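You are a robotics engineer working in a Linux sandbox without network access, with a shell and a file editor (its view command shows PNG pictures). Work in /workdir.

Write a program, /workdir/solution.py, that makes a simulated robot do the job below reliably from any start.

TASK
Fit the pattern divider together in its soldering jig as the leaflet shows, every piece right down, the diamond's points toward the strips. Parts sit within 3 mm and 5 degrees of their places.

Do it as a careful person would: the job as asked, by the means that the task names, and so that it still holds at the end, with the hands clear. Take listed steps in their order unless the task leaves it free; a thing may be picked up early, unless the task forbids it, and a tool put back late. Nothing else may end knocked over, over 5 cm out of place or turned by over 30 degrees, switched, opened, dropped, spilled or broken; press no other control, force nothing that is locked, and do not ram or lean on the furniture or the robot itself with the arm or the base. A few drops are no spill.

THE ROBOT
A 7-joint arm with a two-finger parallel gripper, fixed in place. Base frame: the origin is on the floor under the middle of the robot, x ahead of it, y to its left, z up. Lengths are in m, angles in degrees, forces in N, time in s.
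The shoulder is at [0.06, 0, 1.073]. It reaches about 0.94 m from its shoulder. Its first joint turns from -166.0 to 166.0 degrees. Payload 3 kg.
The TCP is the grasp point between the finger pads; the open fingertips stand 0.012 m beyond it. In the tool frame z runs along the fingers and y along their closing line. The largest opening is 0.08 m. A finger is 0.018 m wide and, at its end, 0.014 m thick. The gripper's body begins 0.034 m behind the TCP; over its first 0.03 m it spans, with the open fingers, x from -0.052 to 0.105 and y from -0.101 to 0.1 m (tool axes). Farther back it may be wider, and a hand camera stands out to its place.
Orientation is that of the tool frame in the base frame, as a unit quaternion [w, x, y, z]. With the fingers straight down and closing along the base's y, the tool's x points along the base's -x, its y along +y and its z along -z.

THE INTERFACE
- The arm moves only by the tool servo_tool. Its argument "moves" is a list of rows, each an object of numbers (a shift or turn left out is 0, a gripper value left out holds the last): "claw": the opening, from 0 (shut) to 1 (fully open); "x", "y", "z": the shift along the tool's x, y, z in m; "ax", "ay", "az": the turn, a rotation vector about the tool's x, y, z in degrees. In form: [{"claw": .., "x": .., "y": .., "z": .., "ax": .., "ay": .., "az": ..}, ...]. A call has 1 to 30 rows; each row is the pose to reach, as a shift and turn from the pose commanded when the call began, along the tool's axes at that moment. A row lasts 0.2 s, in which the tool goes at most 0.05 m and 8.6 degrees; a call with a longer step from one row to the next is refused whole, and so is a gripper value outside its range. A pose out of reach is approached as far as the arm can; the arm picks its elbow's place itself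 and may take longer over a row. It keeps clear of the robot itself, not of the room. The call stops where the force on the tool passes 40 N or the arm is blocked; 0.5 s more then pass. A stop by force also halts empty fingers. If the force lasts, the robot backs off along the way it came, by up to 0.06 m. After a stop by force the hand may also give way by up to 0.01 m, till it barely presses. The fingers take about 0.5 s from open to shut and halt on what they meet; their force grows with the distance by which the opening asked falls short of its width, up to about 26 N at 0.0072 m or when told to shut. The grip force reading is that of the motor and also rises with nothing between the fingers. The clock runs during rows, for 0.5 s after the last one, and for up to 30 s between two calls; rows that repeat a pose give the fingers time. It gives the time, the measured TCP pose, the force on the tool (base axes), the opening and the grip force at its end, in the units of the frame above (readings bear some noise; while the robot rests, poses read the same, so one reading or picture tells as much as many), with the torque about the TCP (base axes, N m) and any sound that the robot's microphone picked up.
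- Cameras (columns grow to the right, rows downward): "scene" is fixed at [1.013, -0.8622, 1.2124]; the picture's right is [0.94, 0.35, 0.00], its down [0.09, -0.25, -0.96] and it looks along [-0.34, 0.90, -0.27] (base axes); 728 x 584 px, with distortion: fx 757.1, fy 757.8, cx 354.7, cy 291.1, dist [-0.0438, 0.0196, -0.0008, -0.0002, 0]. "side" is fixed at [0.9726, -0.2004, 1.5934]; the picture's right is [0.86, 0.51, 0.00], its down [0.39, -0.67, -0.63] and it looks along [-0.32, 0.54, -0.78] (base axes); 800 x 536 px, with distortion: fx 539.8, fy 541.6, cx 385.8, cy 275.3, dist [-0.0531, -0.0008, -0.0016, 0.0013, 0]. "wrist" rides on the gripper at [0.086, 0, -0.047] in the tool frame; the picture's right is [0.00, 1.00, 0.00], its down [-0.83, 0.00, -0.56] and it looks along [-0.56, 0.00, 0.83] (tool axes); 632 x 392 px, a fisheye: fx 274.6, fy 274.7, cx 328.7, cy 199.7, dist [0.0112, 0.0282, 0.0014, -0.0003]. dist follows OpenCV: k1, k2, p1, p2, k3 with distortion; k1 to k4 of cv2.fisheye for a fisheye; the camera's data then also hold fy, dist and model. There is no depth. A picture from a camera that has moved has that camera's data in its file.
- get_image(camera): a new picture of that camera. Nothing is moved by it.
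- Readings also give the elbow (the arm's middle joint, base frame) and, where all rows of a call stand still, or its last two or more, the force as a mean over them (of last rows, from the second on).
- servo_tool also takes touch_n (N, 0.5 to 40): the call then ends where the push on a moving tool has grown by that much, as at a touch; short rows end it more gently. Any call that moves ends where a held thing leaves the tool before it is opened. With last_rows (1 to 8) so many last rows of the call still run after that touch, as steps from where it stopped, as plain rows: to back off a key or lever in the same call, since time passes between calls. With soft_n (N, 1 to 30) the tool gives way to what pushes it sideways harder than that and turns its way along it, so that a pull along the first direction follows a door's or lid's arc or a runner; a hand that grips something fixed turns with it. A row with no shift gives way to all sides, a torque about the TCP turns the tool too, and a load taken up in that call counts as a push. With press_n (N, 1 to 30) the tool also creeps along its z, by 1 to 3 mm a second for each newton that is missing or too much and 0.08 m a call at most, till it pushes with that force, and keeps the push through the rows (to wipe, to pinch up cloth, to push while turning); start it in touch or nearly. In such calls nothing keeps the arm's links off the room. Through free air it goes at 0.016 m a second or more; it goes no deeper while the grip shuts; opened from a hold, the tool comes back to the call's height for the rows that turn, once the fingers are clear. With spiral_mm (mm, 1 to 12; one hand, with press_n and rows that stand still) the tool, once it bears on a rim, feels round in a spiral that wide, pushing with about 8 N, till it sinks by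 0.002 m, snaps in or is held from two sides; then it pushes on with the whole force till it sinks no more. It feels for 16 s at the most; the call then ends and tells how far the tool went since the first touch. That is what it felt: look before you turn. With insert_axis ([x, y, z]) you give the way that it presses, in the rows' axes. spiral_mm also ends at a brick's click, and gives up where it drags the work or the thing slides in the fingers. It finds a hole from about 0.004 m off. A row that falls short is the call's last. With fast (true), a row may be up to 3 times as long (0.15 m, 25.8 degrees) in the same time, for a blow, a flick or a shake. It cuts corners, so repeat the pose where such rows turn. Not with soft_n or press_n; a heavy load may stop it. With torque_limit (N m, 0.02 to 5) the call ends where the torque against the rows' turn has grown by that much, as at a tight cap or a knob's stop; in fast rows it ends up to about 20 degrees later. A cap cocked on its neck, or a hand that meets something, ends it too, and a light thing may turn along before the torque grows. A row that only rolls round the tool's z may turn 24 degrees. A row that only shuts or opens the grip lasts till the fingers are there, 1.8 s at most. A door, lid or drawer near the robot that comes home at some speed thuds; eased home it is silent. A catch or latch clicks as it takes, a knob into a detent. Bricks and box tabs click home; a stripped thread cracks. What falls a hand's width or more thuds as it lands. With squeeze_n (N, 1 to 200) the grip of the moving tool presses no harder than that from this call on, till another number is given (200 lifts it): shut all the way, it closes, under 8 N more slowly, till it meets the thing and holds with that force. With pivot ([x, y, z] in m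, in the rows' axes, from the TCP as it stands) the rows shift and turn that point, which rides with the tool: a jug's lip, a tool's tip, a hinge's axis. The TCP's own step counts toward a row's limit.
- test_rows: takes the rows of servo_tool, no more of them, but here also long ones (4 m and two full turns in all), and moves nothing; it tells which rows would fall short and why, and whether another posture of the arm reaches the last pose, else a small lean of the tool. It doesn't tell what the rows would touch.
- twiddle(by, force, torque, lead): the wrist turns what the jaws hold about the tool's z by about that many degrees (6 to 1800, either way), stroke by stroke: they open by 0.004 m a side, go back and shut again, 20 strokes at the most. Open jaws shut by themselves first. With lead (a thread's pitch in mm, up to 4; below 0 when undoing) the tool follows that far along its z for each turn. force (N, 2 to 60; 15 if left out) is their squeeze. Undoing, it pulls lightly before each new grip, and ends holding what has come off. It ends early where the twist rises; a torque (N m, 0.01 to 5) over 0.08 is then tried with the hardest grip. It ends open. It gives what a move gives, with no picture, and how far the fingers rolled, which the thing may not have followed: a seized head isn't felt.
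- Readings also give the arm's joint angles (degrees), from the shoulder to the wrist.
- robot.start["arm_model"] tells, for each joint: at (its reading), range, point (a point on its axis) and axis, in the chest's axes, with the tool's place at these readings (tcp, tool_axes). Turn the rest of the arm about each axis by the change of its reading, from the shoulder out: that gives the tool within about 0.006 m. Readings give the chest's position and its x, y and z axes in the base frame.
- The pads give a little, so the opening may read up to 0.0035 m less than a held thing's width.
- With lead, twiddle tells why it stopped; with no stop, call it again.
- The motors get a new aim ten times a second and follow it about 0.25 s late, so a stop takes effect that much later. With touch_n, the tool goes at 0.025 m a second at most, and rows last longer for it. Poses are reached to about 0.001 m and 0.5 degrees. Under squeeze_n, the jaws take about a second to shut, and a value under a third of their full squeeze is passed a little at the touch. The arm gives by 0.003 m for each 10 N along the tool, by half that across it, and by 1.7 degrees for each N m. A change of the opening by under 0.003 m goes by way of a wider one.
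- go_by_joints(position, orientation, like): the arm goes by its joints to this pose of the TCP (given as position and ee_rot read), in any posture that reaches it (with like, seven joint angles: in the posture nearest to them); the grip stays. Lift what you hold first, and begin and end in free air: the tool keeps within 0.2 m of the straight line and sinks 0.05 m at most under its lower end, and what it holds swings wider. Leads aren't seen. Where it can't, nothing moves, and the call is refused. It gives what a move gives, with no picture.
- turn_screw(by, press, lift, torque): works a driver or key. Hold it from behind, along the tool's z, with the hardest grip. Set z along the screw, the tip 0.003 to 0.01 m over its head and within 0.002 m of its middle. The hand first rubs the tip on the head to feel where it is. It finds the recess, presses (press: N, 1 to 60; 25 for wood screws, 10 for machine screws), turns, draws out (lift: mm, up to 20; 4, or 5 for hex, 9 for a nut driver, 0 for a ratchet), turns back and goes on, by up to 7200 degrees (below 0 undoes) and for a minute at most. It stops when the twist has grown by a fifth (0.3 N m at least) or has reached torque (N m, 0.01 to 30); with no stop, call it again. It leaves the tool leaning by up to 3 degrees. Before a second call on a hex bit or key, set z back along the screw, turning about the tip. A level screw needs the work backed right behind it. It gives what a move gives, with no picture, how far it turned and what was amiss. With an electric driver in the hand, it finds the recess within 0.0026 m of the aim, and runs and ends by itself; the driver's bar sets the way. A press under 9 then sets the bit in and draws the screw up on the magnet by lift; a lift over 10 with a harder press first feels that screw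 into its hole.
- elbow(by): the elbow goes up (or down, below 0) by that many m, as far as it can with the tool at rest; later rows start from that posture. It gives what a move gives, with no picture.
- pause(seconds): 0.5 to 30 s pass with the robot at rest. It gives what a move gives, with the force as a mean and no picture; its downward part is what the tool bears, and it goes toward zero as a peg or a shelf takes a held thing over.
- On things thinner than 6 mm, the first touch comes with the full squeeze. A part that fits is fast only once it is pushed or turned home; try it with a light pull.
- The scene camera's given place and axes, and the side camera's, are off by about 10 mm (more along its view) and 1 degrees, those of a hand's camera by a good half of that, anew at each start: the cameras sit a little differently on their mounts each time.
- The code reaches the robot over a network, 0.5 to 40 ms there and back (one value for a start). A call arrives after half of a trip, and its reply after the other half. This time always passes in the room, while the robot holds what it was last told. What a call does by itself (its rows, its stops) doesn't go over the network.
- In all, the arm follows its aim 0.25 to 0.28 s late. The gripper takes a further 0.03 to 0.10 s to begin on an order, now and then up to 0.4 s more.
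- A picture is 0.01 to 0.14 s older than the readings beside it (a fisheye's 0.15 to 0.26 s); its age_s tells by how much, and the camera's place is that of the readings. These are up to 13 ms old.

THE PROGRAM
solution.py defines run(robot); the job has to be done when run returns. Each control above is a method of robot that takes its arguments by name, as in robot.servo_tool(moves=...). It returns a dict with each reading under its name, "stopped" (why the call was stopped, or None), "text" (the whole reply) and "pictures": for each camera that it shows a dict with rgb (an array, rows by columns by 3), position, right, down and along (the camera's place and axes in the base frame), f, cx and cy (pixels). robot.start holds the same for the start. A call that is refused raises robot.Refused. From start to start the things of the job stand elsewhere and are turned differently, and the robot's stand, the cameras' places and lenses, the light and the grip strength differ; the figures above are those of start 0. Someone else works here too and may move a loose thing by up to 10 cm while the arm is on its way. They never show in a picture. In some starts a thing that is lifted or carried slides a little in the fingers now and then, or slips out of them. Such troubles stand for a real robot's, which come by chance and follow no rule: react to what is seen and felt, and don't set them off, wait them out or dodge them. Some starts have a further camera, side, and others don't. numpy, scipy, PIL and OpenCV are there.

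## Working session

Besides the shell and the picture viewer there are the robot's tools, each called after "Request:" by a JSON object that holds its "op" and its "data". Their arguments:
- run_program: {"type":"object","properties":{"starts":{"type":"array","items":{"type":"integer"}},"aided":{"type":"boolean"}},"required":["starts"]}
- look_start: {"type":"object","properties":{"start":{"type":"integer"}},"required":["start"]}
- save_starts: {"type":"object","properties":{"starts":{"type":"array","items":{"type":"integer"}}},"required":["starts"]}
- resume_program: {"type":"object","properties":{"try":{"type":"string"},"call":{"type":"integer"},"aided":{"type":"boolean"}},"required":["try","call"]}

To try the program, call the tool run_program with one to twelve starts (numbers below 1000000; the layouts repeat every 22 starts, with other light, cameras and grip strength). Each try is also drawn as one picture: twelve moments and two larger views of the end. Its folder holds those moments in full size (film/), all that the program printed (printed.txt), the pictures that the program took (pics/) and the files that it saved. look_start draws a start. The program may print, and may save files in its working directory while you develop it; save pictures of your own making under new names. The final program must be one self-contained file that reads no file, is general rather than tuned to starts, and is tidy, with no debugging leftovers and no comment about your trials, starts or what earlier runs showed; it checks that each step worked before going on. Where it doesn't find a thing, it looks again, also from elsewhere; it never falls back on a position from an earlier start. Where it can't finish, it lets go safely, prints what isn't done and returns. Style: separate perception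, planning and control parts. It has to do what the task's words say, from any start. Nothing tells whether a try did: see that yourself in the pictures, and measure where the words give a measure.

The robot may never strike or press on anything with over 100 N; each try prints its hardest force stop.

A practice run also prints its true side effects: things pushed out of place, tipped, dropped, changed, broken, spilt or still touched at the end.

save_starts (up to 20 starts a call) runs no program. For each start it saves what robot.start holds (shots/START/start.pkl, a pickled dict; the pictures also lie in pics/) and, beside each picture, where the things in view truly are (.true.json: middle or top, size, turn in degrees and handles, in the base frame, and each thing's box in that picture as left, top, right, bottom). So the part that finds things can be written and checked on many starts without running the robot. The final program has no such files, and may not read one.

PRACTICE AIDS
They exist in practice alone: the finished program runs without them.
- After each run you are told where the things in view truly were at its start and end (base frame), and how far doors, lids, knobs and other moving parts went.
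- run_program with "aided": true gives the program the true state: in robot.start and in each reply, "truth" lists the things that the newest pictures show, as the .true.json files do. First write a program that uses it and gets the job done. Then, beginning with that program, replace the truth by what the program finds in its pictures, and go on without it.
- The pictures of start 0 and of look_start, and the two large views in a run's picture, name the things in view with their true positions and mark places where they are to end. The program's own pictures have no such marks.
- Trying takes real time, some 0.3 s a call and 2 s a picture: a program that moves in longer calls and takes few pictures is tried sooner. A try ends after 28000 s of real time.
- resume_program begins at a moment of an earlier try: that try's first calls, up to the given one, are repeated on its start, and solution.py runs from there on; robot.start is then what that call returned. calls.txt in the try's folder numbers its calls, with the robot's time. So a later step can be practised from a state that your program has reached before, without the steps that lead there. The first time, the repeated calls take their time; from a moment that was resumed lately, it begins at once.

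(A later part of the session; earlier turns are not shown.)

```bash
cd /workdir && cat src/a_geom.py src/b_models.py src/c_percep.py
```

```text
"""Fit the pattern divider together in its soldering jig.

The program has five parts: geometry, part models, perception, planning and control; the job
itself follows at the end. Poses are 4 x 4 matrices in the base frame, lengths are in metres.
"""
import copy
import itertools
from dataclasses import dataclass, field, replace

import cv2
import numpy as np
from scipy import ndimage, optimize, signal
from scipy.spatial import cKDTree
from scipy.spatial.transform import Rotation

# =============================================================================================
# Geometry
# =============================================================================================

MM = 0.001
UP = np.array([0.0, 0.0, 1.0])


def frame(rotation=None, position=None):
    pose = np.eye(4)
    if rotation is not None:
        pose[:3, :3] = rotation
    if position is not None:
        pose[:3, 3] = position
    return pose


def shift(x=0.0, y=0.0, z=0.0):
    return frame(position=(x, y, z))


def turn(axis, degrees):
    return frame(Rotation.from_euler(axis, degrees, degrees=True).as_matrix())


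def raised(pose, height):
    return shift(z=height) @ pose


def invert(pose):
    return frame(pose[:3, :3].T, -pose[:3, :3].T @ pose[:3, 3])


def apply(pose, points):
    return np.asarray(points) @ pose[:3, :3].T + pose[:3, 3]


def nudge(pose, step):
    """The pose after a shift (step[:3]) and a turn about its own origin (step[3:]), base axes."""
    return frame(Rotation.from_rotvec(step[3:]).as_matrix() @ pose[:3, :3], pose[:3, 3] + step[:3])


def difference(start, end):
    """The step that nudges start to end."""
    spin = Rotation.from_matrix(end[:3, :3] @ start[:3, :3].T).as_rotvec()
    return np.r_[end[:3, 3] - start[:3, 3], spin]


def separation(first, second):
    """Distance (m) and angle (degrees) between two poses."""
    step = difference(first, second)
    return np.linalg.norm(step[:3]), np.degrees(np.linalg.norm(step[3:]))


def unit(vectors):
    return vectors / np.maximum(np.linalg.norm(vectors, axis=-1, keepdims=True), 1e-12)


def heading(vector):
    return np.degrees(np.arctan2(vector[1], vector[0]))


def tilt(pose):
    """Degrees between the pose's z axis and the vertical."""
    return np.degrees(np.arccos(np.clip(pose[2, 2], -1, 1)))


def wrap(degrees, period=360.0):
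    return (degrees + period / 2) % period - period / 2


class Boxes:
    """A set of oriented boxes, for lines of sight and for clearances."""

    def __init__(self, poses=(), halves=()):
        self.poses = np.reshape(poses, (-1, 4, 4))
        self.halves = np.reshape(halves, (-1, 3))

    @classmethod
    def spanning(cls, *spans):
        """Boxes given as (x0, x1, y0, y1, z0, z1) in millimetres."""
        spans = np.reshape(spans, (-1, 3, 2)) * MM
        return cls([frame(position=middle) for middle in spans.mean(2)], np.ptp(spans, axis=2) / 2)

    @classmethod
    def union(cls, sets):
        sets = [cls(), *sets]
        return cls(np.concatenate([s.poses for s in sets]), np.concatenate([s.halves for s in sets]))

    def placed(self, pose):
        return Boxes(pose @ self.poses, self.halves)

    def near(self, points, reach):
        """Those boxes that may come within reach of the points' bounding box."""
        extent = np.einsum("bij,bj->bi", np.abs(self.poses[:, :3, :3]), self.halves) + reach
        middles = self.poses[:, :3, 3]
        keep = np.all((middles + extent > points.min(0)) & (middles - extent < points.max(0)), 1)
        return Boxes(self.poses[keep], self.halves[keep])

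    def local(self, points):
        """The points in each box's axes, as boxes by axes by points."""
        turns = self.poses[:, :3, :3].transpose(0, 2, 1)
        return turns @ points.T - turns @ self.poses[:, :3, 3:]

    def crossings(self, starts, rays, margin):
        """Where lines, given in each box's axes, enter and leave the boxes grown by a margin."""
        rays, half = np.where(np.abs(rays) < 1e-9, 1e-9, rays), self.halves[..., None] + margin
        first, second = (-half - starts) / rays, (half - starts) / rays
        return np.minimum(first, second).max(1), np.maximum(first, second).min(1)

    def hide(self, points, eye):
        """Which points cannot be seen from the eye."""
        if not len(points):
            return np.zeros(0, bool)
        boxes = self.near(np.vstack([points, eye]), 0.0)
        starts = boxes.local(points + unit(eye - points) * 0.5 * MM)
        enter, leave = boxes.crossings(starts, boxes.local(eye[None]) - starts, -0.25 * MM)
        return np.any((enter < leave) & (leave > 0) & (enter < 1), axis=0)

    def headroom(self, points, margin):
        """How far the boxes must rise to pass over all the points with a margin."""
        enter, leave = self.crossings(self.local(points), -self.poses[:, 2, :3, None], margin)
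        return leave[enter < leave].max(initial=-np.inf)

    def corners(self):
        signs = np.array(list(itertools.product((-1, 1), repeat=3)))
        return (signs * self.halves[:, None]) @ self.poses[:, :3, :3].transpose(0, 2, 1) + self.poses[:, None, :3, 3]

    def bottom(self):
        return self.corners()[..., 2].min()

    def distance(self, points, limit):
        """The least distance of the points from the boxes (negative inside), at most limit."""
        boxes = self.near(points, limit)
        if not len(boxes.poses):
            return limit
        excess = np.abs(boxes.local(points)) - boxes.halves[..., None]
        signed = np.linalg.norm(np.maximum(excess, 0), axis=1) + np.minimum(excess.max(1), 0)
        return min(limit, signed.min())

    def skin(self, spacing):
        """Points spread over the boxes' surfaces."""
        points = []
        for pose, half in zip(self.poses, self.halves):
            ticks = [np.linspace(-1, 1, int(np.ceil(2 * h / spacing)) + 1) for h in half]
            grid = np.stack(np.meshgrid(*ticks), -1).reshape(-1, 3)
            points.append(apply(pose, grid[np.abs(grid).max(1) > 0.999] * half))
        return np.concatenate(points)


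# =============================================================================================
# Models of the parts and of the hand (sizes in millimetres, origins in the parts' middles)
# =============================================================================================

GRID = (-75, -25, 25, 75)       # where the strips run in the jig
RACK_SLOTS = (-63, -21, 21, 63)
PART_HEIGHT = 26 * MM           # of strips, rings and diamond
JIG_FLOOR = 20 * MM             # above the jig's underside, which is its origin
COMB_HEIGHT = 12 * MM
RAIL_HEIGHT = 10.5 * MM
RAIL_END = 78 * MM              # from the middle of a rack
HANDLE_REST = 105               # degrees by which the handle is rolled when it lies on its side


class Shape:
    """A part as edge samples (for fitting) and boxes (for sight lines and clearances)."""

    def __init__(self, name, colour, boxes):
        self.name, self.colour, self.boxes = name, colour, boxes
        self.edges = np.zeros((0, 4, 3))    # point, tangent, and the normals of the two faces
        self.skin = boxes.skin(6 * MM)
        self.patches = {colour: self.skin[::len(self.skin) // 150 + 1]}     # surface points by colour

    def add_prism(self, axes, outline, low, high, spacing=3.0):
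        """Edges of an anticlockwise outline in two axes, drawn out along the third."""
        basis = np.eye(3)[["xyz".index(axis) for axis in axes]]
        corners = np.array(outline, float) @ basis[:2]
        sides = np.roll(corners, -1, 0) - corners
        normals = unit(sides @ basis[:2].T[:, ::-1] * (1, -1)) @ basis[:2]
        samples = []

        def add(start, span, first, second):
            count = int(np.linalg.norm(span) / spacing + 0.6)
            for k in range(count):
                samples.append([(start + span * (k + 0.5) / count) * MM, unit(span), first, second])

        for i, corner in enumerate(corners):
            add(corner + basis[2] * low, sides[i], normals[i], -basis[2])
            add(corner + basis[2] * high, sides[i], normals[i], basis[2])
            add(corner + basis[2] * low, basis[2] * (high - low), normals[i], normals[i - 1])
        self.edges = np.concatenate([self.edges, samples])
        return self


def rectangle(a0, a1, b0, b1):
    return [(a0, b0), (a1, b0), (a1, b1), (a0, b1)]


def rounded(a0, a1, b0, b1, radius):
    outline = []
    for k, (a, b) in enumerate(rectangle(a0 + radius, a1 - radius, b0 + radius, b1 - radius)):
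        for angle in np.radians(180 + 90 * k + np.array([0, 22.5, 45, 67.5, 90])):
            outline.append((a + radius * np.cos(angle), b + radius * np.sin(angle)))
    return outline


def slotted(half_length, low, high, depth, width, chamfer):
    """Outline of a plate with four chamfered slots in its upper edge."""
    outline = [(-half_length, low), (half_length, low), (half_length, high)]
    for middle in GRID[::-1]:
        side = [(width / 2 + chamfer, high), (width / 2, high - 1.3 * chamfer), (width / 2, high - depth)]
        outline += [(middle + a, b) for a, b in side] + [(middle - a, b) for a, b in side[::-1]]
    return outline + [(-half_length, high)]


def teeth(half_length, width):
    """The stretches between the four slots."""
    ends = [-half_length] + [m + s * width / 2 for m in GRID for s in (-1, 1)] + [half_length]
    return list(zip(ends[::2], ends[1::2]))


def strip_shape(name, colour, half_length, slots_up):
    sign = 1 if slots_up else -1
    spans = [(-half_length, half_length, -1, 1, -13 * sign, -0.5 * sign)]
    spans += [(a, b, -1, 1, -13, 13) for a, b in teeth(half_length, 3.4)]
    outline = [(a, sign * b) for a, b in slotted(half_length, -13, 13, 13.5, 3.4, 1.6)][::sign]
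    return Shape(name, colour, Boxes.spanning(*spans)).add_prism("xzy", outline, -1, 1, 2.5)


def tube_shape(name, sides, width, wall):
    """A short upright tube whose section is a regular polygon, width across its flats."""
    count = min(sides, 16)
    apothem = width / 2 * np.cos(np.pi / count) / np.cos(np.pi / sides)
    half = ((wall / 2, apothem * np.tan(np.pi / count), 13),) * count
    poses = [turn("z", 360 * k / count) @ shift(x=(apothem - wall / 2) * MM) for k in range(count)]
    shape = Shape(name, "copper", Boxes(poses, np.array(half) * MM))
    angles = 2 * np.pi * (np.arange(sides) + 0.5) / sides
    circle = np.c_[np.cos(angles), np.sin(angles)] / np.cos(np.pi / sides)
    shape.add_prism("xyz", circle * width / 2, -13, 13, 2.5)
    return shape.add_prism("xyz", circle[::-1] * (width / 2 - wall), -13, 13, 2.5)


def jig_shape():
    spans = [(-108, 108, -100, 100, 0, 19), (-106, 106, -98, 98, 0, 20)]
    spans += [(s * 85, s * 95.5, a, b, 20, 32) for s in (-1, 1) for a, b in teeth(95, 3.4)]
    spans += [(s * 96, s * 104, -95, 95, 20, 32) for s in (-1, 1)]
    shape = Shape("jig", "tin", Boxes.spanning(*spans))
    shape.add_prism("xyz", rectangle(-107.7, 107.7, -99.7, 99.7), 0.5, 19.3, 4.0)
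    for low, high in ((85, 95.5), (-95.5, -85)):
        shape.add_prism("yzx", slotted(95, 20, 32, 11.9, 3.4, 1.8), low, high)
    for low, high in ((96.8, 103.7), (-103.7, -96.8)):
        shape.add_prism("xyz", rectangle(low, high, -95, 95), 20, 32, 4.0)
    return shape


def handle_shape():
    """The bridge runs along x; its two channel feet run along y."""
    spans = [(-43, 43, -9, 9, 19, 27), (-43, 43, -5, 5, 15, 31), (-43, 43, -7.5, 7.5, 16.5, 29.5),
             (-76, 76, -6, 6, 13, 15)]
    for s in (-1, 1):
        spans += [(s * 74, s * 76, -6, 6, -21, 15), (s * 71, s * 79, -23, 23, -22, -21),
                  (s * 71, s * 73, -23, 23, -31, -21), (s * 77, s * 79, -23, 23, -31, -21)]
    shape = Shape("handle", "red", Boxes.spanning(*spans))
    along = np.abs(shape.skin[:, 0])
    shape.patches = {"red": shape.skin[along < 42 * MM][::7], "brass": shape.skin[along > 48 * MM][::7]}
    shape.add_prism("yzx", rounded(-9, 9, 15, 31, 4), -43.5, 43.5)
    arch = [(74, -21), (76, -21), (76, 15), (-76, 15), (-76, -21), (-74, -21), (-74, 13), (74, 13)]
    shape.add_prism("xzy", arch, -6, 6)
    channel = [(2, -31), (4, -31), (4, -21), (-4, -21), (-4, -31), (-2, -31), (-2, -22), (2, -22)]
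    for middle in (-75, 75):
        shape.add_prism("xzy", [(middle + a, b) for a, b in channel], -23, 23, 2.5)
    return shape


def rack_shape():
    """Two rails on the board, with the strips' slots across them. The origin is on the board."""
    ends = [-78] + [middle + side for middle in RACK_SLOTS for side in (-2, 2)] + [78]
    spans = [(x - 5, x + 5, a, b, 0, 10.5) for x in (-50, 50) for a, b in zip(ends[::2], ends[1::2])]
    shape = Shape("rack", "copper", Boxes.spanning(*spans))
    for span in spans:
        shape.add_prism("xyz", rectangle(*span[:4]), *span[4:])
    return shape


JIG = jig_shape()
RACK = rack_shape()
LONG_STRIP = strip_shape("long strip", "brass", 95, slots_up=True)
CROSS_STRIP = strip_shape("cross strip", "tin", 83, slots_up=False)
RING = tube_shape("ring", 48, 46, 2)
DIAMOND = tube_shape("diamond", 4, 32, 2)
HANDLE = handle_shape()
STRIPS, TUBES = (LONG_STRIP, CROSS_STRIP), (RING, DIAMOND)
TUBE_WIDTH = {RING: 46 * MM, DIAMOND: 32 * MM}

LEVEL_IN_JIG = JIG_FLOOR + PART_HEIGHT / 2
SEATS = {   # the parts' poses in the jig, in the order of the leaflet
    LONG_STRIP: [shift(0, y * MM, LEVEL_IN_JIG) for y in GRID],
    CROSS_STRIP: [shift(x * MM, 0, LEVEL_IN_JIG) @ turn("z", 90) for x in GRID],
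    RING: [shift(x * MM, y * MM, LEVEL_IN_JIG) for x in (-50, 50) for y in (-50, 50)],
    DIAMOND: [shift(z=LEVEL_IN_JIG) @ turn("z", 45)],
    HANDLE: [shift(z=LEVEL_IN_JIG + 35 * MM) @ turn("z", 90)],
}
RIM = {     # how far over its seat a part is stopped if it misses its slots or its cell
    LONG_STRIP: COMB_HEIGHT, CROSS_STRIP: PART_HEIGHT, RING: PART_HEIGHT, DIAMOND: PART_HEIGHT, HANDLE: 9 * MM,
}


def variants(shape, pose):
    """The poses in which the shape looks just as it does in this one."""
    step = {RING: 15, DIAMOND: 90}.get(shape, 180)
    flips = (0, 180) if shape in TUBES else (0,)
    return [pose @ turn("x", flip) @ turn("z", angle) for flip in flips for angle in range(0, 360, step)]


def rack_slots(rack):
    return [rack @ shift(0, y * MM, PART_HEIGHT / 2) for y in RACK_SLOTS]


DOWN = turn("y", 180)           # the tool with its fingers straight down
FULL_OPENING = 80 * MM
FULL_SQUEEZE = 200              # N, which is no limit
FINGERTIP = 12 * MM             # beyond the TCP
CAMERA_PLACE = np.array([0.086, 0.0, -0.047])
CAMERA_AXIS = unit(np.array([-0.56, 0.0, 0.83]))
PALM = Boxes.spanning((-26, 26, -102, 102, -64, -34), (-34, 34, -104, 104, -110, -64),
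                      (-54, -26, -20, 20, -85, -38), (72, 112, -18, 18, -78, -34),
                      (-50, 50, -50, 50, -220, -110))


def finger_boxes(opening, margin=0.0):
    gap, m = opening / MM / 2, margin / MM
    spans = []
    for s in (-1, 1):
        spans += [(-9 - m, 9 + m, s * (gap - m), s * (gap + 14 + m), -10, 12 + m),
                  (-10 - m, 10 + m, s * (gap + 5 - m), s * (gap + 21 + m), -19, -9),
                  (-11 - m, 11 + m, s * (gap + 5 - m), s * (gap + 27 + m), -36, -18)]
    return Boxes.spanning(*spans)


def hand_boxes(opening):
    return Boxes.union([PALM, finger_boxes(opening)])


# =============================================================================================
# Perception
# =============================================================================================

@dataclass
class Mount:
    """What is learned about a camera during the run."""
    error: np.ndarray = field(default_factory=lambda: np.eye(4))    # its true pose in the reported
    grey: np.ndarray = field(default_factory=lambda: np.zeros(2))   # the hues of a grey thing


class View:
    """One picture with its camera. A hand picture also knows the tool's pose and opening."""

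    def __init__(self, picture, mount=None, tool=None, opening=0.0):
        self.rgb = np.asarray(picture["rgb"], np.uint8)
        axes = np.array([picture["right"], picture["down"], picture["along"]], float).T
        self.reported = frame(Rotation.from_matrix(axes).as_matrix(), picture["position"])
        self.mount, self.tool, self.opening = mount or Mount(), tool, opening
        self.focal = np.array([picture["f"], picture.get("fy", picture["f"])])
        self.centre = np.array([picture["cx"], picture["cy"]])
        self.dist = np.array(picture.get("dist", np.zeros(5)), float)
        self.fisheye = picture.get("model") == "fisheye"
        self.blind = None       # a picture that is 1 where the view is to be ignored
        self.cache = {}

    @property
    def camera(self):
        return self.reported @ self.mount.error

    @property
    def eye(self):
        return self.camera[:3, 3]

    def lens(self, angle):
        return 1 + sum(k * angle ** (2 * i + 2) for i, k in enumerate(self.dist[:4]))

    def project(self, points):
        """Pixels of the points, and which of them lie inside the picture."""
        local = apply(invert(self.camera), points)
        radius = np.maximum(np.hypot(local[..., 0], local[..., 1]), 1e-9)
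        angle = np.arctan2(radius, local[..., 2])
        if self.fisheye:
            spread = angle * self.lens(angle)
        else:
            slope = np.tan(np.minimum(angle, 1.2))
            spread = slope * (1 + self.dist[0] * slope ** 2 + self.dist[1] * slope ** 4)
        pixels = local[..., :2] * (spread / radius)[..., None] * self.focal + self.centre
        inside = (angle < 1.08) & np.all((pixels > 2) & (pixels < np.array(self.rgb.shape[1::-1]) - 3), -1)
        return pixels, inside if self.blind is None else inside & (sample(self.blind, pixels) == 0)

    def rays(self, pixels):
        """Directions of fisheye pixels, in camera axes."""
        offset = (pixels - self.centre) / self.focal
        spread = angle = np.linalg.norm(offset, axis=-1, keepdims=True)
        for _ in range(8):
            angle = spread / self.lens(angle)
        return np.concatenate([unit(offset) * np.sin(angle), np.cos(angle)], -1)

    def hand(self):
        """What of the hand may stand in the picture."""
        if self.tool is None:
            return Boxes()
        if "hand" not in self.cache:
            body = Boxes.spanning((-30, 30, -104, 104, -70, -33))
            self.cache["hand"] = Boxes.union([finger_boxes(self.opening, 1.5 * MM), body])
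        return self.cache["hand"].placed(self.tool)

    def usable(self):
        """A picture that is 1 where the scene shows, and 0 at the hand and the lens's rim."""
        if "usable" not in self.cache:
            mask = np.ones(self.rgb.shape[:2], np.float32)
            if self.tool is not None:
                rows, columns = np.mgrid[0:mask.shape[0]:4, 0:mask.shape[1]:4]
                rays = self.rays(np.stack([columns, rows], -1).reshape(-1, 2) + 1.5)
                hidden = self.hand().hide(apply(self.camera, rays * 0.25), self.eye) | (rays[:, 2] < 0.47)
                hidden = ndimage.binary_dilation(hidden.reshape(rows.shape), iterations=2)
                mask -= np.kron(hidden, np.ones((4, 4)))[:mask.shape[0], :mask.shape[1]]
            self.cache["usable"] = mask
        return self.cache["usable"]

    def tone(self):
        """The picture in logarithms, so that contrasts do not depend on the light."""
        if "tone" not in self.cache:
            self.cache["tone"] = np.log(cv2.GaussianBlur(self.rgb.astype(np.float32), (0, 0), 0.5) + 20)
        return self.cache["tone"]

    def hues(self):
        """Redness and yellowness of each pixel."""
        logs = np.log(cv2.GaussianBlur(self.rgb.astype(np.float32), (0, 0), 0.7) + 4)
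        return (logs[..., :2] - logs[..., 1:] - self.mount.grey).astype(np.float32)

    def colour(self, name):
        """How well each pixel matches a material, from 0 to 1."""
        if name not in self.cache:
            red, yellow = np.moveaxis(self.hues(), -1, 0)
            margins = {"copper": (red - 0.5, yellow - 0.45 * red, 1.7 * red - yellow),
                       "red": (red - 0.7, 0.45 * red - yellow),
                       "brass": (yellow - 0.65, yellow - 1.7 * red),
                       "tin": (0.22 - red, 0.3 - yellow)}[name]
            self.cache[name] = np.clip(np.min(margins, axis=0) / 0.15 + 0.5, 0, 1)
        return self.cache[name]

    def discounting(self, colour, boxes):
        """A copy of the view in which a colour is unknown wherever the boxes account for it."""
        mask = np.zeros(self.rgb.shape[:2], np.uint8)
        for pixels, inside in zip(*self.project(boxes.corners())):
            if inside.any():
                cv2.fillConvexPoly(mask, cv2.convexHull(np.round(pixels).astype(np.int32)), 1)
        other = copy.copy(self)
        other.cache = {**self.cache, colour: np.where(cv2.dilate(mask, None, iterations=2), np.nan, self.colour(colour))}
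        return other

    def read_colour(self, colour, points):
        values, seen = self.read(self.colour(colour), points)
        return np.nan_to_num(values), seen & ~np.isnan(values)

    def slopes(self):
        """Products of the tones' gradients: along columns squared, mixed, along rows squared."""
        if "slopes" not in self.cache:
            x, y = (cv2.Sobel(self.tone(), -1, *order, scale=1 / 8) for order in ((1, 0), (0, 1)))
            self.cache["slopes"] = np.stack([np.sum(a * b, 2) for a, b in ((x, x), (x, y), (y, y))], -1)
        return self.cache["slopes"]

    def read(self, image, points):
        """The image's values at points in space, and which of the points the view shows."""
        pixels, inside = self.project(points)
        return sample(image, pixels), inside & (sample(self.usable(), pixels) > 0.9)


def sample(image, pixels):
    """The image's values at pixels of any shape, interpolated."""
    flat = np.asarray(pixels, np.float32).reshape(-1, 2)
    padded = np.pad(flat, ((0, 1024 - len(flat) % 1024), (0, 0))).reshape(-1, 1024, 2)
    values = cv2.remap(image, padded, None, cv2.INTER_LINEAR, borderMode=cv2.BORDER_REPLICATE)
    return values.reshape(-1, *image.shape[2:])[:len(flat)].reshape(*np.shape(pixels)[:-1], *image.shape[2:])


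def plan_grid(middle, half_size, cell, height):
    """Points of a level square, as rows along y by columns along x."""
    ticks = np.arange(-half_size, half_size, cell)
    x, y = np.meshgrid(middle[0] + ticks, middle[1] + ticks)
    return np.stack([x, y, np.full_like(x, height)], -1)


def features(view, middle):
    """Small marks around middle, seen from above: their places on the level, rays and looks."""
    if "features" not in view.cache:
        grid = plan_grid(middle, 0.36, 0.75 * MM, middle[2])
        plan, seen = view.read(cv2.cvtColor(view.rgb, cv2.COLOR_RGB2GRAY), grid)
        sift = cv2.SIFT_create(2500, contrastThreshold=0.008)
        keys, looks = sift.detectAndCompute(plan, ndimage.minimum_filter(seen, 15).astype(np.uint8))
        small = [i for i, key in enumerate(keys) if key.size < 10]
        view.cache["features"] = None
        if len(small) > 2:
            spots = sample(grid.astype(np.float32), np.array([keys[i].pt for i in small]) - 0.25)
            view.cache["features"] = spots, view.rays(view.project(spots)[0]), looks[small]
    return view.cache["features"]


def calibrate_mount(views, middle):
    """Set the views' mount so that marks around middle agree between them. Returns the marks' places."""
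    cameras, rays = [], []
    for one, other in itertools.combinations([view for view in views if features(view, middle)], 2):
        (spots, ways, looks), (other_spots, other_ways, other_looks) = (features(v, middle) for v in (one, other))
        for best, second in cv2.BFMatcher().knnMatch(looks, other_looks, k=2):
            i, j = best.queryIdx, best.trainIdx
            if best.distance < 0.72 * second.distance and np.linalg.norm(spots[i] - other_spots[j]) < 0.12:
                cameras.append((one.reported, other.reported))
                rays.append((ways[i], other_ways[j]))
    if len(rays) < 60:
        return np.zeros((0, 3))
    cameras, rays = np.array(cameras), np.array(rays)

    def sight_lines(step):
        poses = cameras @ nudge(np.eye(4), step)
        ways = np.einsum("nkij,nkj->nki", poses[..., :3, :3], rays)
        return poses[:, 0, :3, 3], poses[:, 1, :3, 3] - poses[:, 0, :3, 3], ways[:, 0], ways[:, 1]

    def misses(step):
        _, base, first, second = sight_lines(step)
        lever = np.sqrt(np.sum(np.cross(base, first) ** 2 + np.cross(base, second) ** 2, axis=1))
        return np.sum(base * np.cross(first, second), axis=1) / lever * views[0].focal[0]

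    step, usual = np.zeros(6), np.array([4, 4, 10, 8, 8, 8]) * 0.001
    for scale in (5, 1, 0.3):
        step = optimize.least_squares(lambda s: np.r_[misses(s), 0.15 * s / usual], step, loss="cauchy",
                                      f_scale=scale, x_scale=MM).x
    views[0].mount.error = nudge(np.eye(4), step)
    for view in views:
        view.cache.pop("usable", None)
    eye, base, first, second = sight_lines(step)
    normal = np.cross(first, second)
    depth = np.sum(np.cross(base, second) * normal, axis=1) / np.sum(normal ** 2, axis=1)
    good = (np.abs(misses(step)) < 0.5) & (np.linalg.norm(normal, axis=1) > 0.3)
    marks = (eye + first * depth[:, None])[good]
    return marks[cKDTree(marks).query_ball_point(marks, 0.015, return_length=True) > 3]


def reading_bias(views):
    """By how much the tool's position readings differ from the camera's, along the floor."""
    equations = [np.c_[view.tool[:3, :3], -np.eye(3)[:, :2]] for view in views]
    offsets = [view.reported[:3, 3] - apply(view.tool, CAMERA_PLACE) for view in views]
    return np.r_[np.linalg.lstsq(np.concatenate(equations), np.concatenate(offsets), rcond=None)[0][3:], 0]
```

```bash
cd /workdir && cat src/d1_fit.py src/d2_find.py
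```

```text
# How far a fit may stray from its first pose: shifts (m), then turns (rad), in the part's axes.
FREE = np.array([1.0, 1.0, 1.0, 10.0, 10.0, 10.0])
LEVEL = np.array([1.0, 1.0, 1.0, 1e-5, 1e-5, 10.0])
SLIDING = np.array([1.0, 1.0, 1e-5, 1e-5, 1e-5, 10.0])
FLAT = np.array([0.003, 0.003, 1e-5, 1e-5, 1e-5, 0.02])
SLOTTED = np.array([0.002, 0.0007, 0.0001, 0.05, 0.001, 0.005])
STANDING = np.array([0.002, 0.002, 0.0001, 0.001, 0.001, 0.3])
PINCHED = np.array([0.003, 0.0005, 0.005, 0.005, 0.05, 0.005])
NEAR = np.array([0.001, 0.001, 0.001, 0.05, 0.03, 0.03])


@dataclass
class Fit:
    shape: Shape
    pose: np.ndarray
    score: float = 0.0      # the share of the visible edges that the pictures confirm
    detail: float = 0.0     # the same for those edges that do not run along the shape's x axis
    colour: float = 0.0     # the share of the visible surface that has the shape's colours
    seen: float = 0.0       # the length of the visible edges, in pixels
    witnesses: int = 0      # the number of views that show a fair part of the shape

    @property
    def merit(self):
        return self.score * self.detail * min(self.colour, 0.6) * self.seen / (self.seen + 50)


def visible_edges(edges, pose, view, blockers):
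    """The edge samples that show in a view: indices, pixels, pixel normals, slopes and weights.

    A slope tells how many pixels the sample moves along its normal for a step of the part.
    """
    points = apply(pose, edges[:, 0])
    facing = np.einsum("nij,nj->ni", edges[:, 2:], unit(apply(invert(pose), view.eye) - edges[:, 0]))
    outline = facing[:, 0] * facing[:, 1] < 0
    crease = (facing.min(1) > 0) & (np.sum(edges[:, 2] * edges[:, 3], 1) < 0.8)
    pixels, inside = view.project(points)
    index = np.flatnonzero((outline | crease) & inside)
    index = index[~blockers.hide(points[index], view.eye)]
    pixels = pixels[index]
    moved = view.project(points[index, None] + 0.1 * MM * pose[:3, :3].T)[0]
    flow = (moved - pixels[:, None]) / (0.1 * MM)
    along = np.einsum("ni,nij->nj", edges[index, 1], flow)
    normals = unit(along)[:, ::-1] * (1, -1)
    slopes = np.einsum("nij,nj->ni", flow, normals)
    weights = np.minimum(np.linalg.norm(along, axis=1) * 2.5 * MM, 5) * np.where(outline[index], 1.0, 0.5)
    return index, pixels, normals, np.c_[slopes, np.cross(edges[index, 0], slopes)], weights


def edge_peaks(view, pixels, normals, reach, count=4):
    """Offsets and strengths (0 to 1) of the picture's edges across each sample."""
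    offsets = np.arange(-reach - 1, reach + 1.1, 0.5)
    spots = pixels[:, None] + offsets[:, None] * normals[:, None]
    side = 1.2 * normals[:, None, ::-1] * (1, -1)
    tones = sum(sample(view.tone(), spots + k * side) for k in (-1, 0, 1)) / 3
    steep = np.linalg.norm(np.exp(tones[:, 2:]) - np.exp(tones[:, :-2]), axis=2)
    before, here, after = steep[:, :-2], steep[:, 1:-1], steep[:, 2:]
    peak = (here >= before) & (here > after)
    places = offsets[2:-2] + peak * 0.25 * (before - after) / np.minimum(before - 2 * here + after, -1e-6)
    contrast = np.sum((tones[:, 3:-1] - tones[:, 1:-3]) ** 2, axis=2)
    strengths = peak * contrast / (contrast + 0.06 ** 2)
    best = np.argsort(-strengths, axis=1)[:, :count]
    return np.take_along_axis(places, best, 1), np.take_along_axis(strengths, best, 1)


def fit_edges(shape, pose, views, others=None, slack=FREE, reaches=(8, 3), thin=1):
    """Move a shape from its supposed pose until its edges lie on those of the pictures."""
    prior, edges, others = pose, shape.edges[::thin], others or Boxes()
    if shape is RING:
        slack = np.r_[slack[:5], 1e-5]
    for reach in reaches:
        rows = []
        for view in views:
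            blockers = Boxes.union([shape.boxes.placed(pose), view.hand(), others])
            index, pixels, normals, slopes, weights = visible_edges(edges, pose, view, blockers)
            if len(pixels):
                rows.append((index, slopes, weights * thin, *edge_peaks(view, pixels, normals, reach)))
        if not rows:
            return Fit(shape, pose)
        index, slopes, weights, places, strengths = map(np.concatenate, zip(*rows))
        strayed, step = difference(np.eye(4), invert(prior) @ pose), np.zeros(6)
        damping = np.repeat((1 / 0.02, 1 / 0.5), 3) ** 2
        for spread in np.geomspace(reach / 2.2, max(reach / 6, 0.6), 10):
            claims = strengths * np.exp(-0.5 * ((places - (slopes @ step)[:, None]) / spread) ** 2)
            claims *= (weights / (claims.sum(1) + 0.15) / (30 * spread ** 2))[:, None]
            normal = slopes.T * claims.sum(1) @ slopes + np.diag(slack ** -2.0 + damping)
            step = np.linalg.solve(normal, slopes.T @ np.sum(claims * places, 1) - strayed / slack ** 2)
        pose = pose @ nudge(np.eye(4), step)
    hits = np.max(strengths * np.exp(-0.5 * ((places - (slopes @ step)[:, None]) / 0.8) ** 2), axis=1)
    crosswise = weights * (np.abs(edges[index, 1, 0]) < 0.9)
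    colour = colour_match(shape, pose, views, others) if thin == 1 else 0.0
    return Fit(shape, pose, hits @ weights / weights.sum(), hits @ crosswise / max(crosswise.sum(), 1), colour,
               weights.sum(), sum(row[2].sum() > 60 for row in rows))


def ring_kernel(inner, outer, cell, sector=None):
    """Averaging weights over a ring, or over one sixth of it."""
    y, x = np.mgrid[-1:1:complex(2 * int(outer / cell) + 1), -1:1:complex(2 * int(outer / cell) + 1)] * outer
    kernel = (np.hypot(x, y) >= inner) & (np.hypot(x, y) <= outer)
    if sector is not None:
        kernel &= np.abs(wrap(np.degrees(np.arctan2(y, x)) - 60 * sector)) <= 30
    return kernel.astype(np.float32) / kernel.sum()


def dark_squares(views, grid):
    """Points of a level grid, the likeliest first, where a dark jig may lie on lighter ground."""
    cell = grid[0, 1, 0] - grid[0, 0, 0]
    votes = np.zeros(grid.shape[:2])
    for view in views:
        tones, seen = view.read(view.tone(), grid)
        light, seen = tones[..., 0], seen.astype(np.float32)

        def mean(values, kernel):
            share = cv2.filter2D(seen, -1, kernel, borderType=cv2.BORDER_CONSTANT)
            total = cv2.filter2D(values * seen, -1, kernel, borderType=cv2.BORDER_CONSTANT)
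            return np.where(share > 0.3, total / np.maximum(share, 0.3), np.nan)

        disc = ring_kernel(0, 0.08, cell)
        inner = mean(light, disc)
        spread = np.sqrt(np.maximum(mean(light ** 2, disc) - inner ** 2, 0))
        around = np.min([mean(light, ring_kernel(0.135, 0.17, cell, k)) for k in range(6)], axis=0)
        votes += np.fmax(around - inner - spread, 0)
    peaks = (votes == ndimage.maximum_filter(votes, int(0.2 / cell))) & (votes > 0.05)
    return grid[peaks][np.argsort(-votes[peaks])]


def floor_level(marks, place):
    """The place at the height of the marks around it, if there are enough of them."""
    heights = marks[np.linalg.norm((marks - place)[:, :2], axis=1) < 0.08, 2]
    return np.r_[place[:2], np.median(heights) if len(heights) > 5 else place[2]]


def find_jig(views, floor, others=None, slack=LEVEL):
    """Fit the jig to the darkest square outline near a point of its floor."""
    cell = 4 * MM
    grid = plan_grid(floor, 0.28, cell, floor[2])
    tones, seen = map(np.array, zip(*[view.read(view.tone(), grid) for view in views]))
    light = np.ma.median(np.ma.array(tones[..., 0], mask=~seen), axis=0)
    light = np.ma.filled(light - np.ma.median(light), 0).astype(np.float32)
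    angles, contrasts = range(0, 90, 4), []
    for angle in angles:
        extent = np.abs(apply(turn("z", -angle), plan_grid((0, 0), 0.18, cell, 0))).max(-1)
        inner, outer = (extent > 0.08) & (extent < 0.102), (extent > 0.106) & (extent < 0.122)
        contrasts.append(cv2.filter2D(light, -1, outer / outer.sum() - inner / inner.sum()))
    contrasts = np.where(np.linalg.norm(grid - floor, axis=2) < 0.14, contrasts, -np.inf)
    best, row, column = np.unravel_index(contrasts.argmax(), contrasts.shape)
    pose = shift(*grid[row, column] - JIG_FLOOR * UP) @ turn("z", angles[best])
    fits = [fit_edges(JIG, raised(pose, rise * MM) @ turn("z", quarter), views, others, slack, (12, 6, 3), thin=2)
            for quarter in (0, 90) for rise in ((0, -12, 12) if slack is LEVEL else (0,))]
    pose = max(fits, key=lambda fit: fit.score).pose
    fits += [fit_edges(JIG, pose @ shift(x * MM), views, others, slack, (6, 3), thin=2) for x in (-9, -4, 4, 9)]
    return max(fits, key=lambda fit: fit.score)


def balance_colours(views, jig):
    """Take the empty jig's floor as grey."""
    floor = apply(jig, plan_grid((0, 0), 0.07, 5 * MM, JIG_FLOOR))
    hues = np.concatenate([values[seen] for values, seen in (v.read(v.hues(), floor) for v in views)])
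    views[0].mount.grey = views[0].mount.grey + np.median(hues, axis=0)


def nearest_views(views, point, count=4):
    """The views that show a point from nearest by."""
    showing = [view for view in views if view.read(view.usable(), point[None])[1][0]]
    return sorted(showing, key=lambda view: np.linalg.norm(view.eye - point))[:count]


def colour_votes(views, colour, points):
    """How well the views agree that the points have a colour."""
    values, seen = map(np.array, zip(*[view.read_colour(colour, points) for view in views]))
    return np.sum(values * seen, axis=0) / np.maximum(seen.sum(0), min(2, len(views)))


def colour_match(shape, pose, views, others):
    """How much of a shape's visible surface shows its colours."""
    shares = []
    for colour, points in shape.patches.items():
        points, values = apply(pose, points), [0.0]
        for view in views:
            found, seen = view.read_colour(colour, points)
            values.extend(found[seen & ~others.hide(points, view.eye)])
        shares.append(np.mean(values))
    return np.mean(shares)


def colour_spots(views, colour, ground, half_size):
    """Where lumps of a colour lie on or just above the ground, the plainest first."""
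    grids = np.array([plan_grid(ground, half_size, 4 * MM, ground[2] + z * MM) for z in range(2, 96, 8)])
    mass = ndimage.gaussian_filter(np.maximum(colour_votes(views, colour, grids) - 0.3, 0) ** 2, (1, 4, 4))
    peaks = (mass == ndimage.maximum_filter(mass, (25, 9, 9))) & (mass > 0.008)
    return grids[peaks][np.argsort(-mass[peaks])][:14]


def attitudes(shape):
    """Orientations near one of which a tube or the handle stands or lies."""
    if shape is HANDLE:
        return [turn("z", yaw) @ turn("y", pitch) @ turn("x", roll) for yaw in range(0, 180, 10)
                for pitch in (0, -12, 12) for roll in (0, -25, 25, -60, 60, -HANDLE_REST, HANDLE_REST)]
    leans = [(0, 0)] + [(way, 28) for way in range(0, 360, 60)] + [(way, 60) for way in range(0, 360, 45)]
    leans += [(way, 90) for way in range(0, 180, 30)]
    spins = (0,) if shape is RING else (0, 30, 60)
    return [turn("z", way) @ turn("y", lean) @ turn("z", spin) for way, lean in leans for spin in spins]


def colour_guesses(shape, spot, views):
    """Poses around a spot in which the shape covers its colours in the pictures, the best first."""
    cell, steps = (4 * MM, 7) if shape is HANDLE else (2.5 * MM, 6)
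    anchor = shape.patches[shape.colour].mean(0)
    half = int(np.linalg.norm(shape.skin - anchor, axis=1).max() / cell) + steps + 1
    size = 2 * half + 1
    volume = spot + (np.moveaxis(np.indices((size,) * 3), 0, -1) - half) * cell
    votes = {colour: colour_votes(views, colour, volume).ravel() for colour in shape.patches}
    moves = np.array(list(itertools.product(range(-steps, steps + 1), repeat=3)))
    strides, guesses = np.array([size * size, size, 1]), []
    for attitude in attitudes(shape):
        pose = attitude @ shift(*-anchor)
        cells = {colour: np.round(apply(pose, points) / cell + half).astype(int) @ strides
                 for colour, points in shape.patches.items()}
        match = np.mean([votes[c][cells[c][:, None] + moves @ strides].mean(0) for c in cells], axis=0)
        guesses.append((match.max(), shift(*(spot + moves[match.argmax()] * cell)) @ pose))
    guesses.sort(key=lambda guess: -guess[0])
    return [pose for match, pose in guesses if match > max(0.3, 0.7 * guesses[0][0])]


def coloured_parts(shapes, views, ground, half_size, others):
    """Fits of the shapes to the lumps of their colour."""
    found = []
    for spot in colour_spots(views, shapes[0].colour, ground, half_size):
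        near, boxes = nearest_views(views, spot), others.near(spot[None], 0.15)
        for shape in shapes:
            rough = [fit_edges(shape, pose, near[:3], boxes, reaches=(6, 4), thin=3)
                     for pose in colour_guesses(shape, spot, near)[:12 if shape is HANDLE else None]]
            for fit in sorted(rough, key=lambda fit: -fit.score)[:3]:
                found.append(fit_edges(shape, fit.pose, near, boxes, reaches=(5, 3)))
    return found


def without_edges(view, things):
    """A copy of the view that ignores the edges of known things, given as (shape, pose)."""
    other = copy.copy(view)
    other.blind = np.zeros(view.rgb.shape[:2], np.uint8)
    for shape, pose in things:
        pixels, normals = visible_edges(shape.edges, pose, view, Boxes())[1:3]
        dashes = pixels[:, None] + np.array([[-2.5], [2.5]]) * normals[:, None, ::-1] * (1, -1)
        cv2.polylines(other.blind, np.round(dashes).astype(np.int32), False, 1, 2)
    return other


def edge_support(views, points, tangents):
    """How well the views show edges through the points and along the tangents, from 0 to 1."""
    total, count = 0.0, 0
    for view in views:
        slopes, seen = view.read(view.slopes(), points)
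        x, y = np.moveaxis(unit(view.project(points + tangents * MM)[0] - view.project(points)[0]), -1, 0)
        along = np.maximum(slopes[..., 0] * x * x + 2 * slopes[..., 1] * x * y + slopes[..., 2] * y * y, 0)
        across = np.maximum(slopes[..., 0] + slopes[..., 2] - 5 * along, 0)
        total, count = total + seen * across / (across + 0.05 ** 2), count + seen
    return total / np.maximum(count, 2)


def straight_edges(view, grid):
    """The straight edges that a view shows on a level grid, as the sight lines of their ends."""
    tones, seen = view.read(view.tone(), grid)
    detector, ends = cv2.createLineSegmentDetector(quant=1.5), [np.zeros((0, 2, 2))]
    for picture in (70 * (tones[..., 0] - 2.5), 200 * (tones[..., 0] - tones[..., 2]) + 30):
        lines = detector.detect(np.clip(picture, 0, 255).astype(np.uint8))[0]
        ends += [] if lines is None else [lines.reshape(-1, 2, 2)]
    ends = np.concatenate(ends)
    ends = ends[sample(seen.astype(np.float32), np.linspace(ends[:, 0], ends[:, 1], 9)).mean(0) > 0.45]
    points = sample(grid.astype(np.float32), ends)
    return unit(points[np.linalg.norm(points[:, 0] - points[:, 1], axis=1) > 22 * MM] - view.eye)


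def long_lines(views, ground, half_size, count=80):
    """Long straight edges in space, not far above the ground: (middle, direction) of each."""
    grid = plan_grid(ground, half_size, 0.9 * MM, ground[2] + 0.015)
    edges, middles, ways = [(view.eye, straight_edges(view, grid)) for view in views], [], []
    for (eye, rays), (other_eye, other_rays) in itertools.combinations(edges, 2):
        planes, other_planes = (unit(np.cross(r[:, 0], r[:, 1])) for r in (rays, other_rays))
        crossing = np.cross(planes[:, None], other_planes)
        i, j = np.nonzero((np.linalg.norm(crossing, axis=2) > 0.2) & (np.abs(unit(crossing)[..., 2]) < 0.35))
        way, spans = unit(crossing[i, j]), []
        for start, sights, through, plane in ((eye, rays[i], other_eye, other_planes[j]),
                                              (other_eye, other_rays[j], eye, planes[i])):
            depths = (plane @ (through - start))[:, None] / np.einsum("nki,ni->nk", sights, plane)
            spans.append(start + sights * depths[..., None])
        places = np.sort(np.einsum("snki,ni->snk", np.array(spans), way), axis=2)
        heights = spans[0][..., 2] - ground[2]
        good = (places[..., 1].min(0) - places[..., 0].max(0) > 0.015) & np.all(np.abs(heights - 0.03) < 0.045, 1)
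        middles.extend(spans[0][good].mean(1))
        ways.extend(way[good])
    if not middles:
        return []
    middles, ways = np.array(middles), np.array(ways)
    steps = np.arange(-30, 31) * 5 * MM
    support = edge_support(views, middles[:, None] + steps[:, None] * ways[:, None], ways[:, None])
    means = ndimage.uniform_filter1d(support, 33, axis=1)[:, 16:-16]
    middles, lines = middles + ways * steps[16 + means.argmax(1), None], []
    for k in np.argsort(-means.max(1)):
        ends = middles[k] + np.outer((-0.07, 0.07), ways[k])
        if len(lines) == count or means[k].max() < 0.3:
            break
        if all(np.linalg.norm(np.cross(ends - middle, way), axis=1).max() > 3.5 * MM for middle, way in lines):
            lines.append((middles[k], ways[k]))
    return lines


def strip_guesses(shape, line, views):
    """Poses of a strip with one long edge on a line, as (support of its other edges, pose), the best first."""
    (middle, way), half = line, shape.skin[:, 0].max()
    level = frame(np.c_[way, unit(np.cross(UP, way)), unit(np.cross(way, np.cross(UP, way)))], middle)
    poses = np.array([level @ turn("x", roll) @ shift(z=PART_HEIGHT / 2) for roll in range(0, 360, 6)])
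    far_edge = np.c_[np.linspace(-0.07, 0.07, 15), np.zeros(15), np.full(15, PART_HEIGHT / 2)]
    widthways = edge_support(views, np.array([apply(pose, far_edge) for pose in poses]), way).mean(1)
    slides = np.arange(-30, 31, 1.5) * MM
    ends = np.array([(side * half, 0, z * MM) for side in (-1, 1) for z in (-8, -3, 3, 8)])
    guesses = []
    for k in signal.argrelmax(widthways, order=3, mode="wrap")[0]:
        points = apply(poses[k], ends) + slides[:, None, None] * way
        lengthways = edge_support(views, points, poses[k][:3, 2]).mean(1)
        guesses.append((widthways[k] * lengthways.max(), poses[k] @ shift(slides[lengthways.argmax()])))
    return sorted(guesses, key=lambda guess: -guess[0])


def strip_parts(shape, views, ground, half_size, things, earlier=()):
    """Fits of a strip to those long edges that belong to no known thing and that earlier views lack."""
    views, earlier = nearest_views(views, ground, 5), nearest_views(earlier, ground, 5)
    fresh = [without_edges(view, things) for view in views]
    others = Boxes.union(other.boxes.placed(pose) for other, pose in things)
    guesses = []
    for middle, way in long_lines(fresh, ground, half_size):
        points = middle + np.outer(np.linspace(-0.07, 0.07, 29), way)
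        if earlier and edge_support(earlier, points, way).mean() > 0.8 * edge_support(views, points, way).mean():
            continue
        for support, pose in strip_guesses(shape, (middle, way), views)[:2]:
            colour = colour_votes(views, shape.colour, apply(pose, shape.patches[shape.colour])).mean()
            skin = apply(pose, shape.skin)
            free = others.distance(skin, 0.01) > -4 * MM and skin[:, 2].min() > ground[2] - 0.016
            if free and (earlier or abs(pose[2, 2]) > 0.93):
                guesses.append((support * colour, pose))
    return [fit_edges(shape, pose @ turn("x", flip), fresh, others, reaches=(5, 3))
            for _, pose in sorted(guesses, key=lambda guess: -guess[0])[:16] for flip in (0, 180)]


def find_rack(strip, views, ground, others):
    """The rack in which a fitted strip stands with its three fellows, and their mean merit."""
    shape, found = strip.shape, []
    foot = shift(*strip.pose[:2, 3], ground[2]) @ turn("z", heading(strip.pose[:3, 0]))
    views = nearest_views(views, foot[:3, 3], 6)
    for slot in RACK_SLOTS:
        rack = foot @ shift(y=-slot * MM)
        standing = [shape.boxes.placed(pose) for pose in rack_slots(rack)]
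        rails = fit_edges(RACK, rack, views, Boxes.union([others, *standing]), FLAT, (5, 3))
        fits = [fit_edges(shape, pose, views, Boxes.union([others, RACK.boxes.placed(rails.pose),
                                                           *standing[:k], *standing[k + 1:]]), SLOTTED, (5, 3))
                for k, pose in enumerate(rack_slots(rails.pose))]
        found.append((np.mean([fit.merit for fit in fits]), rails.pose))
    return max(found, key=lambda pair: pair[0])
```

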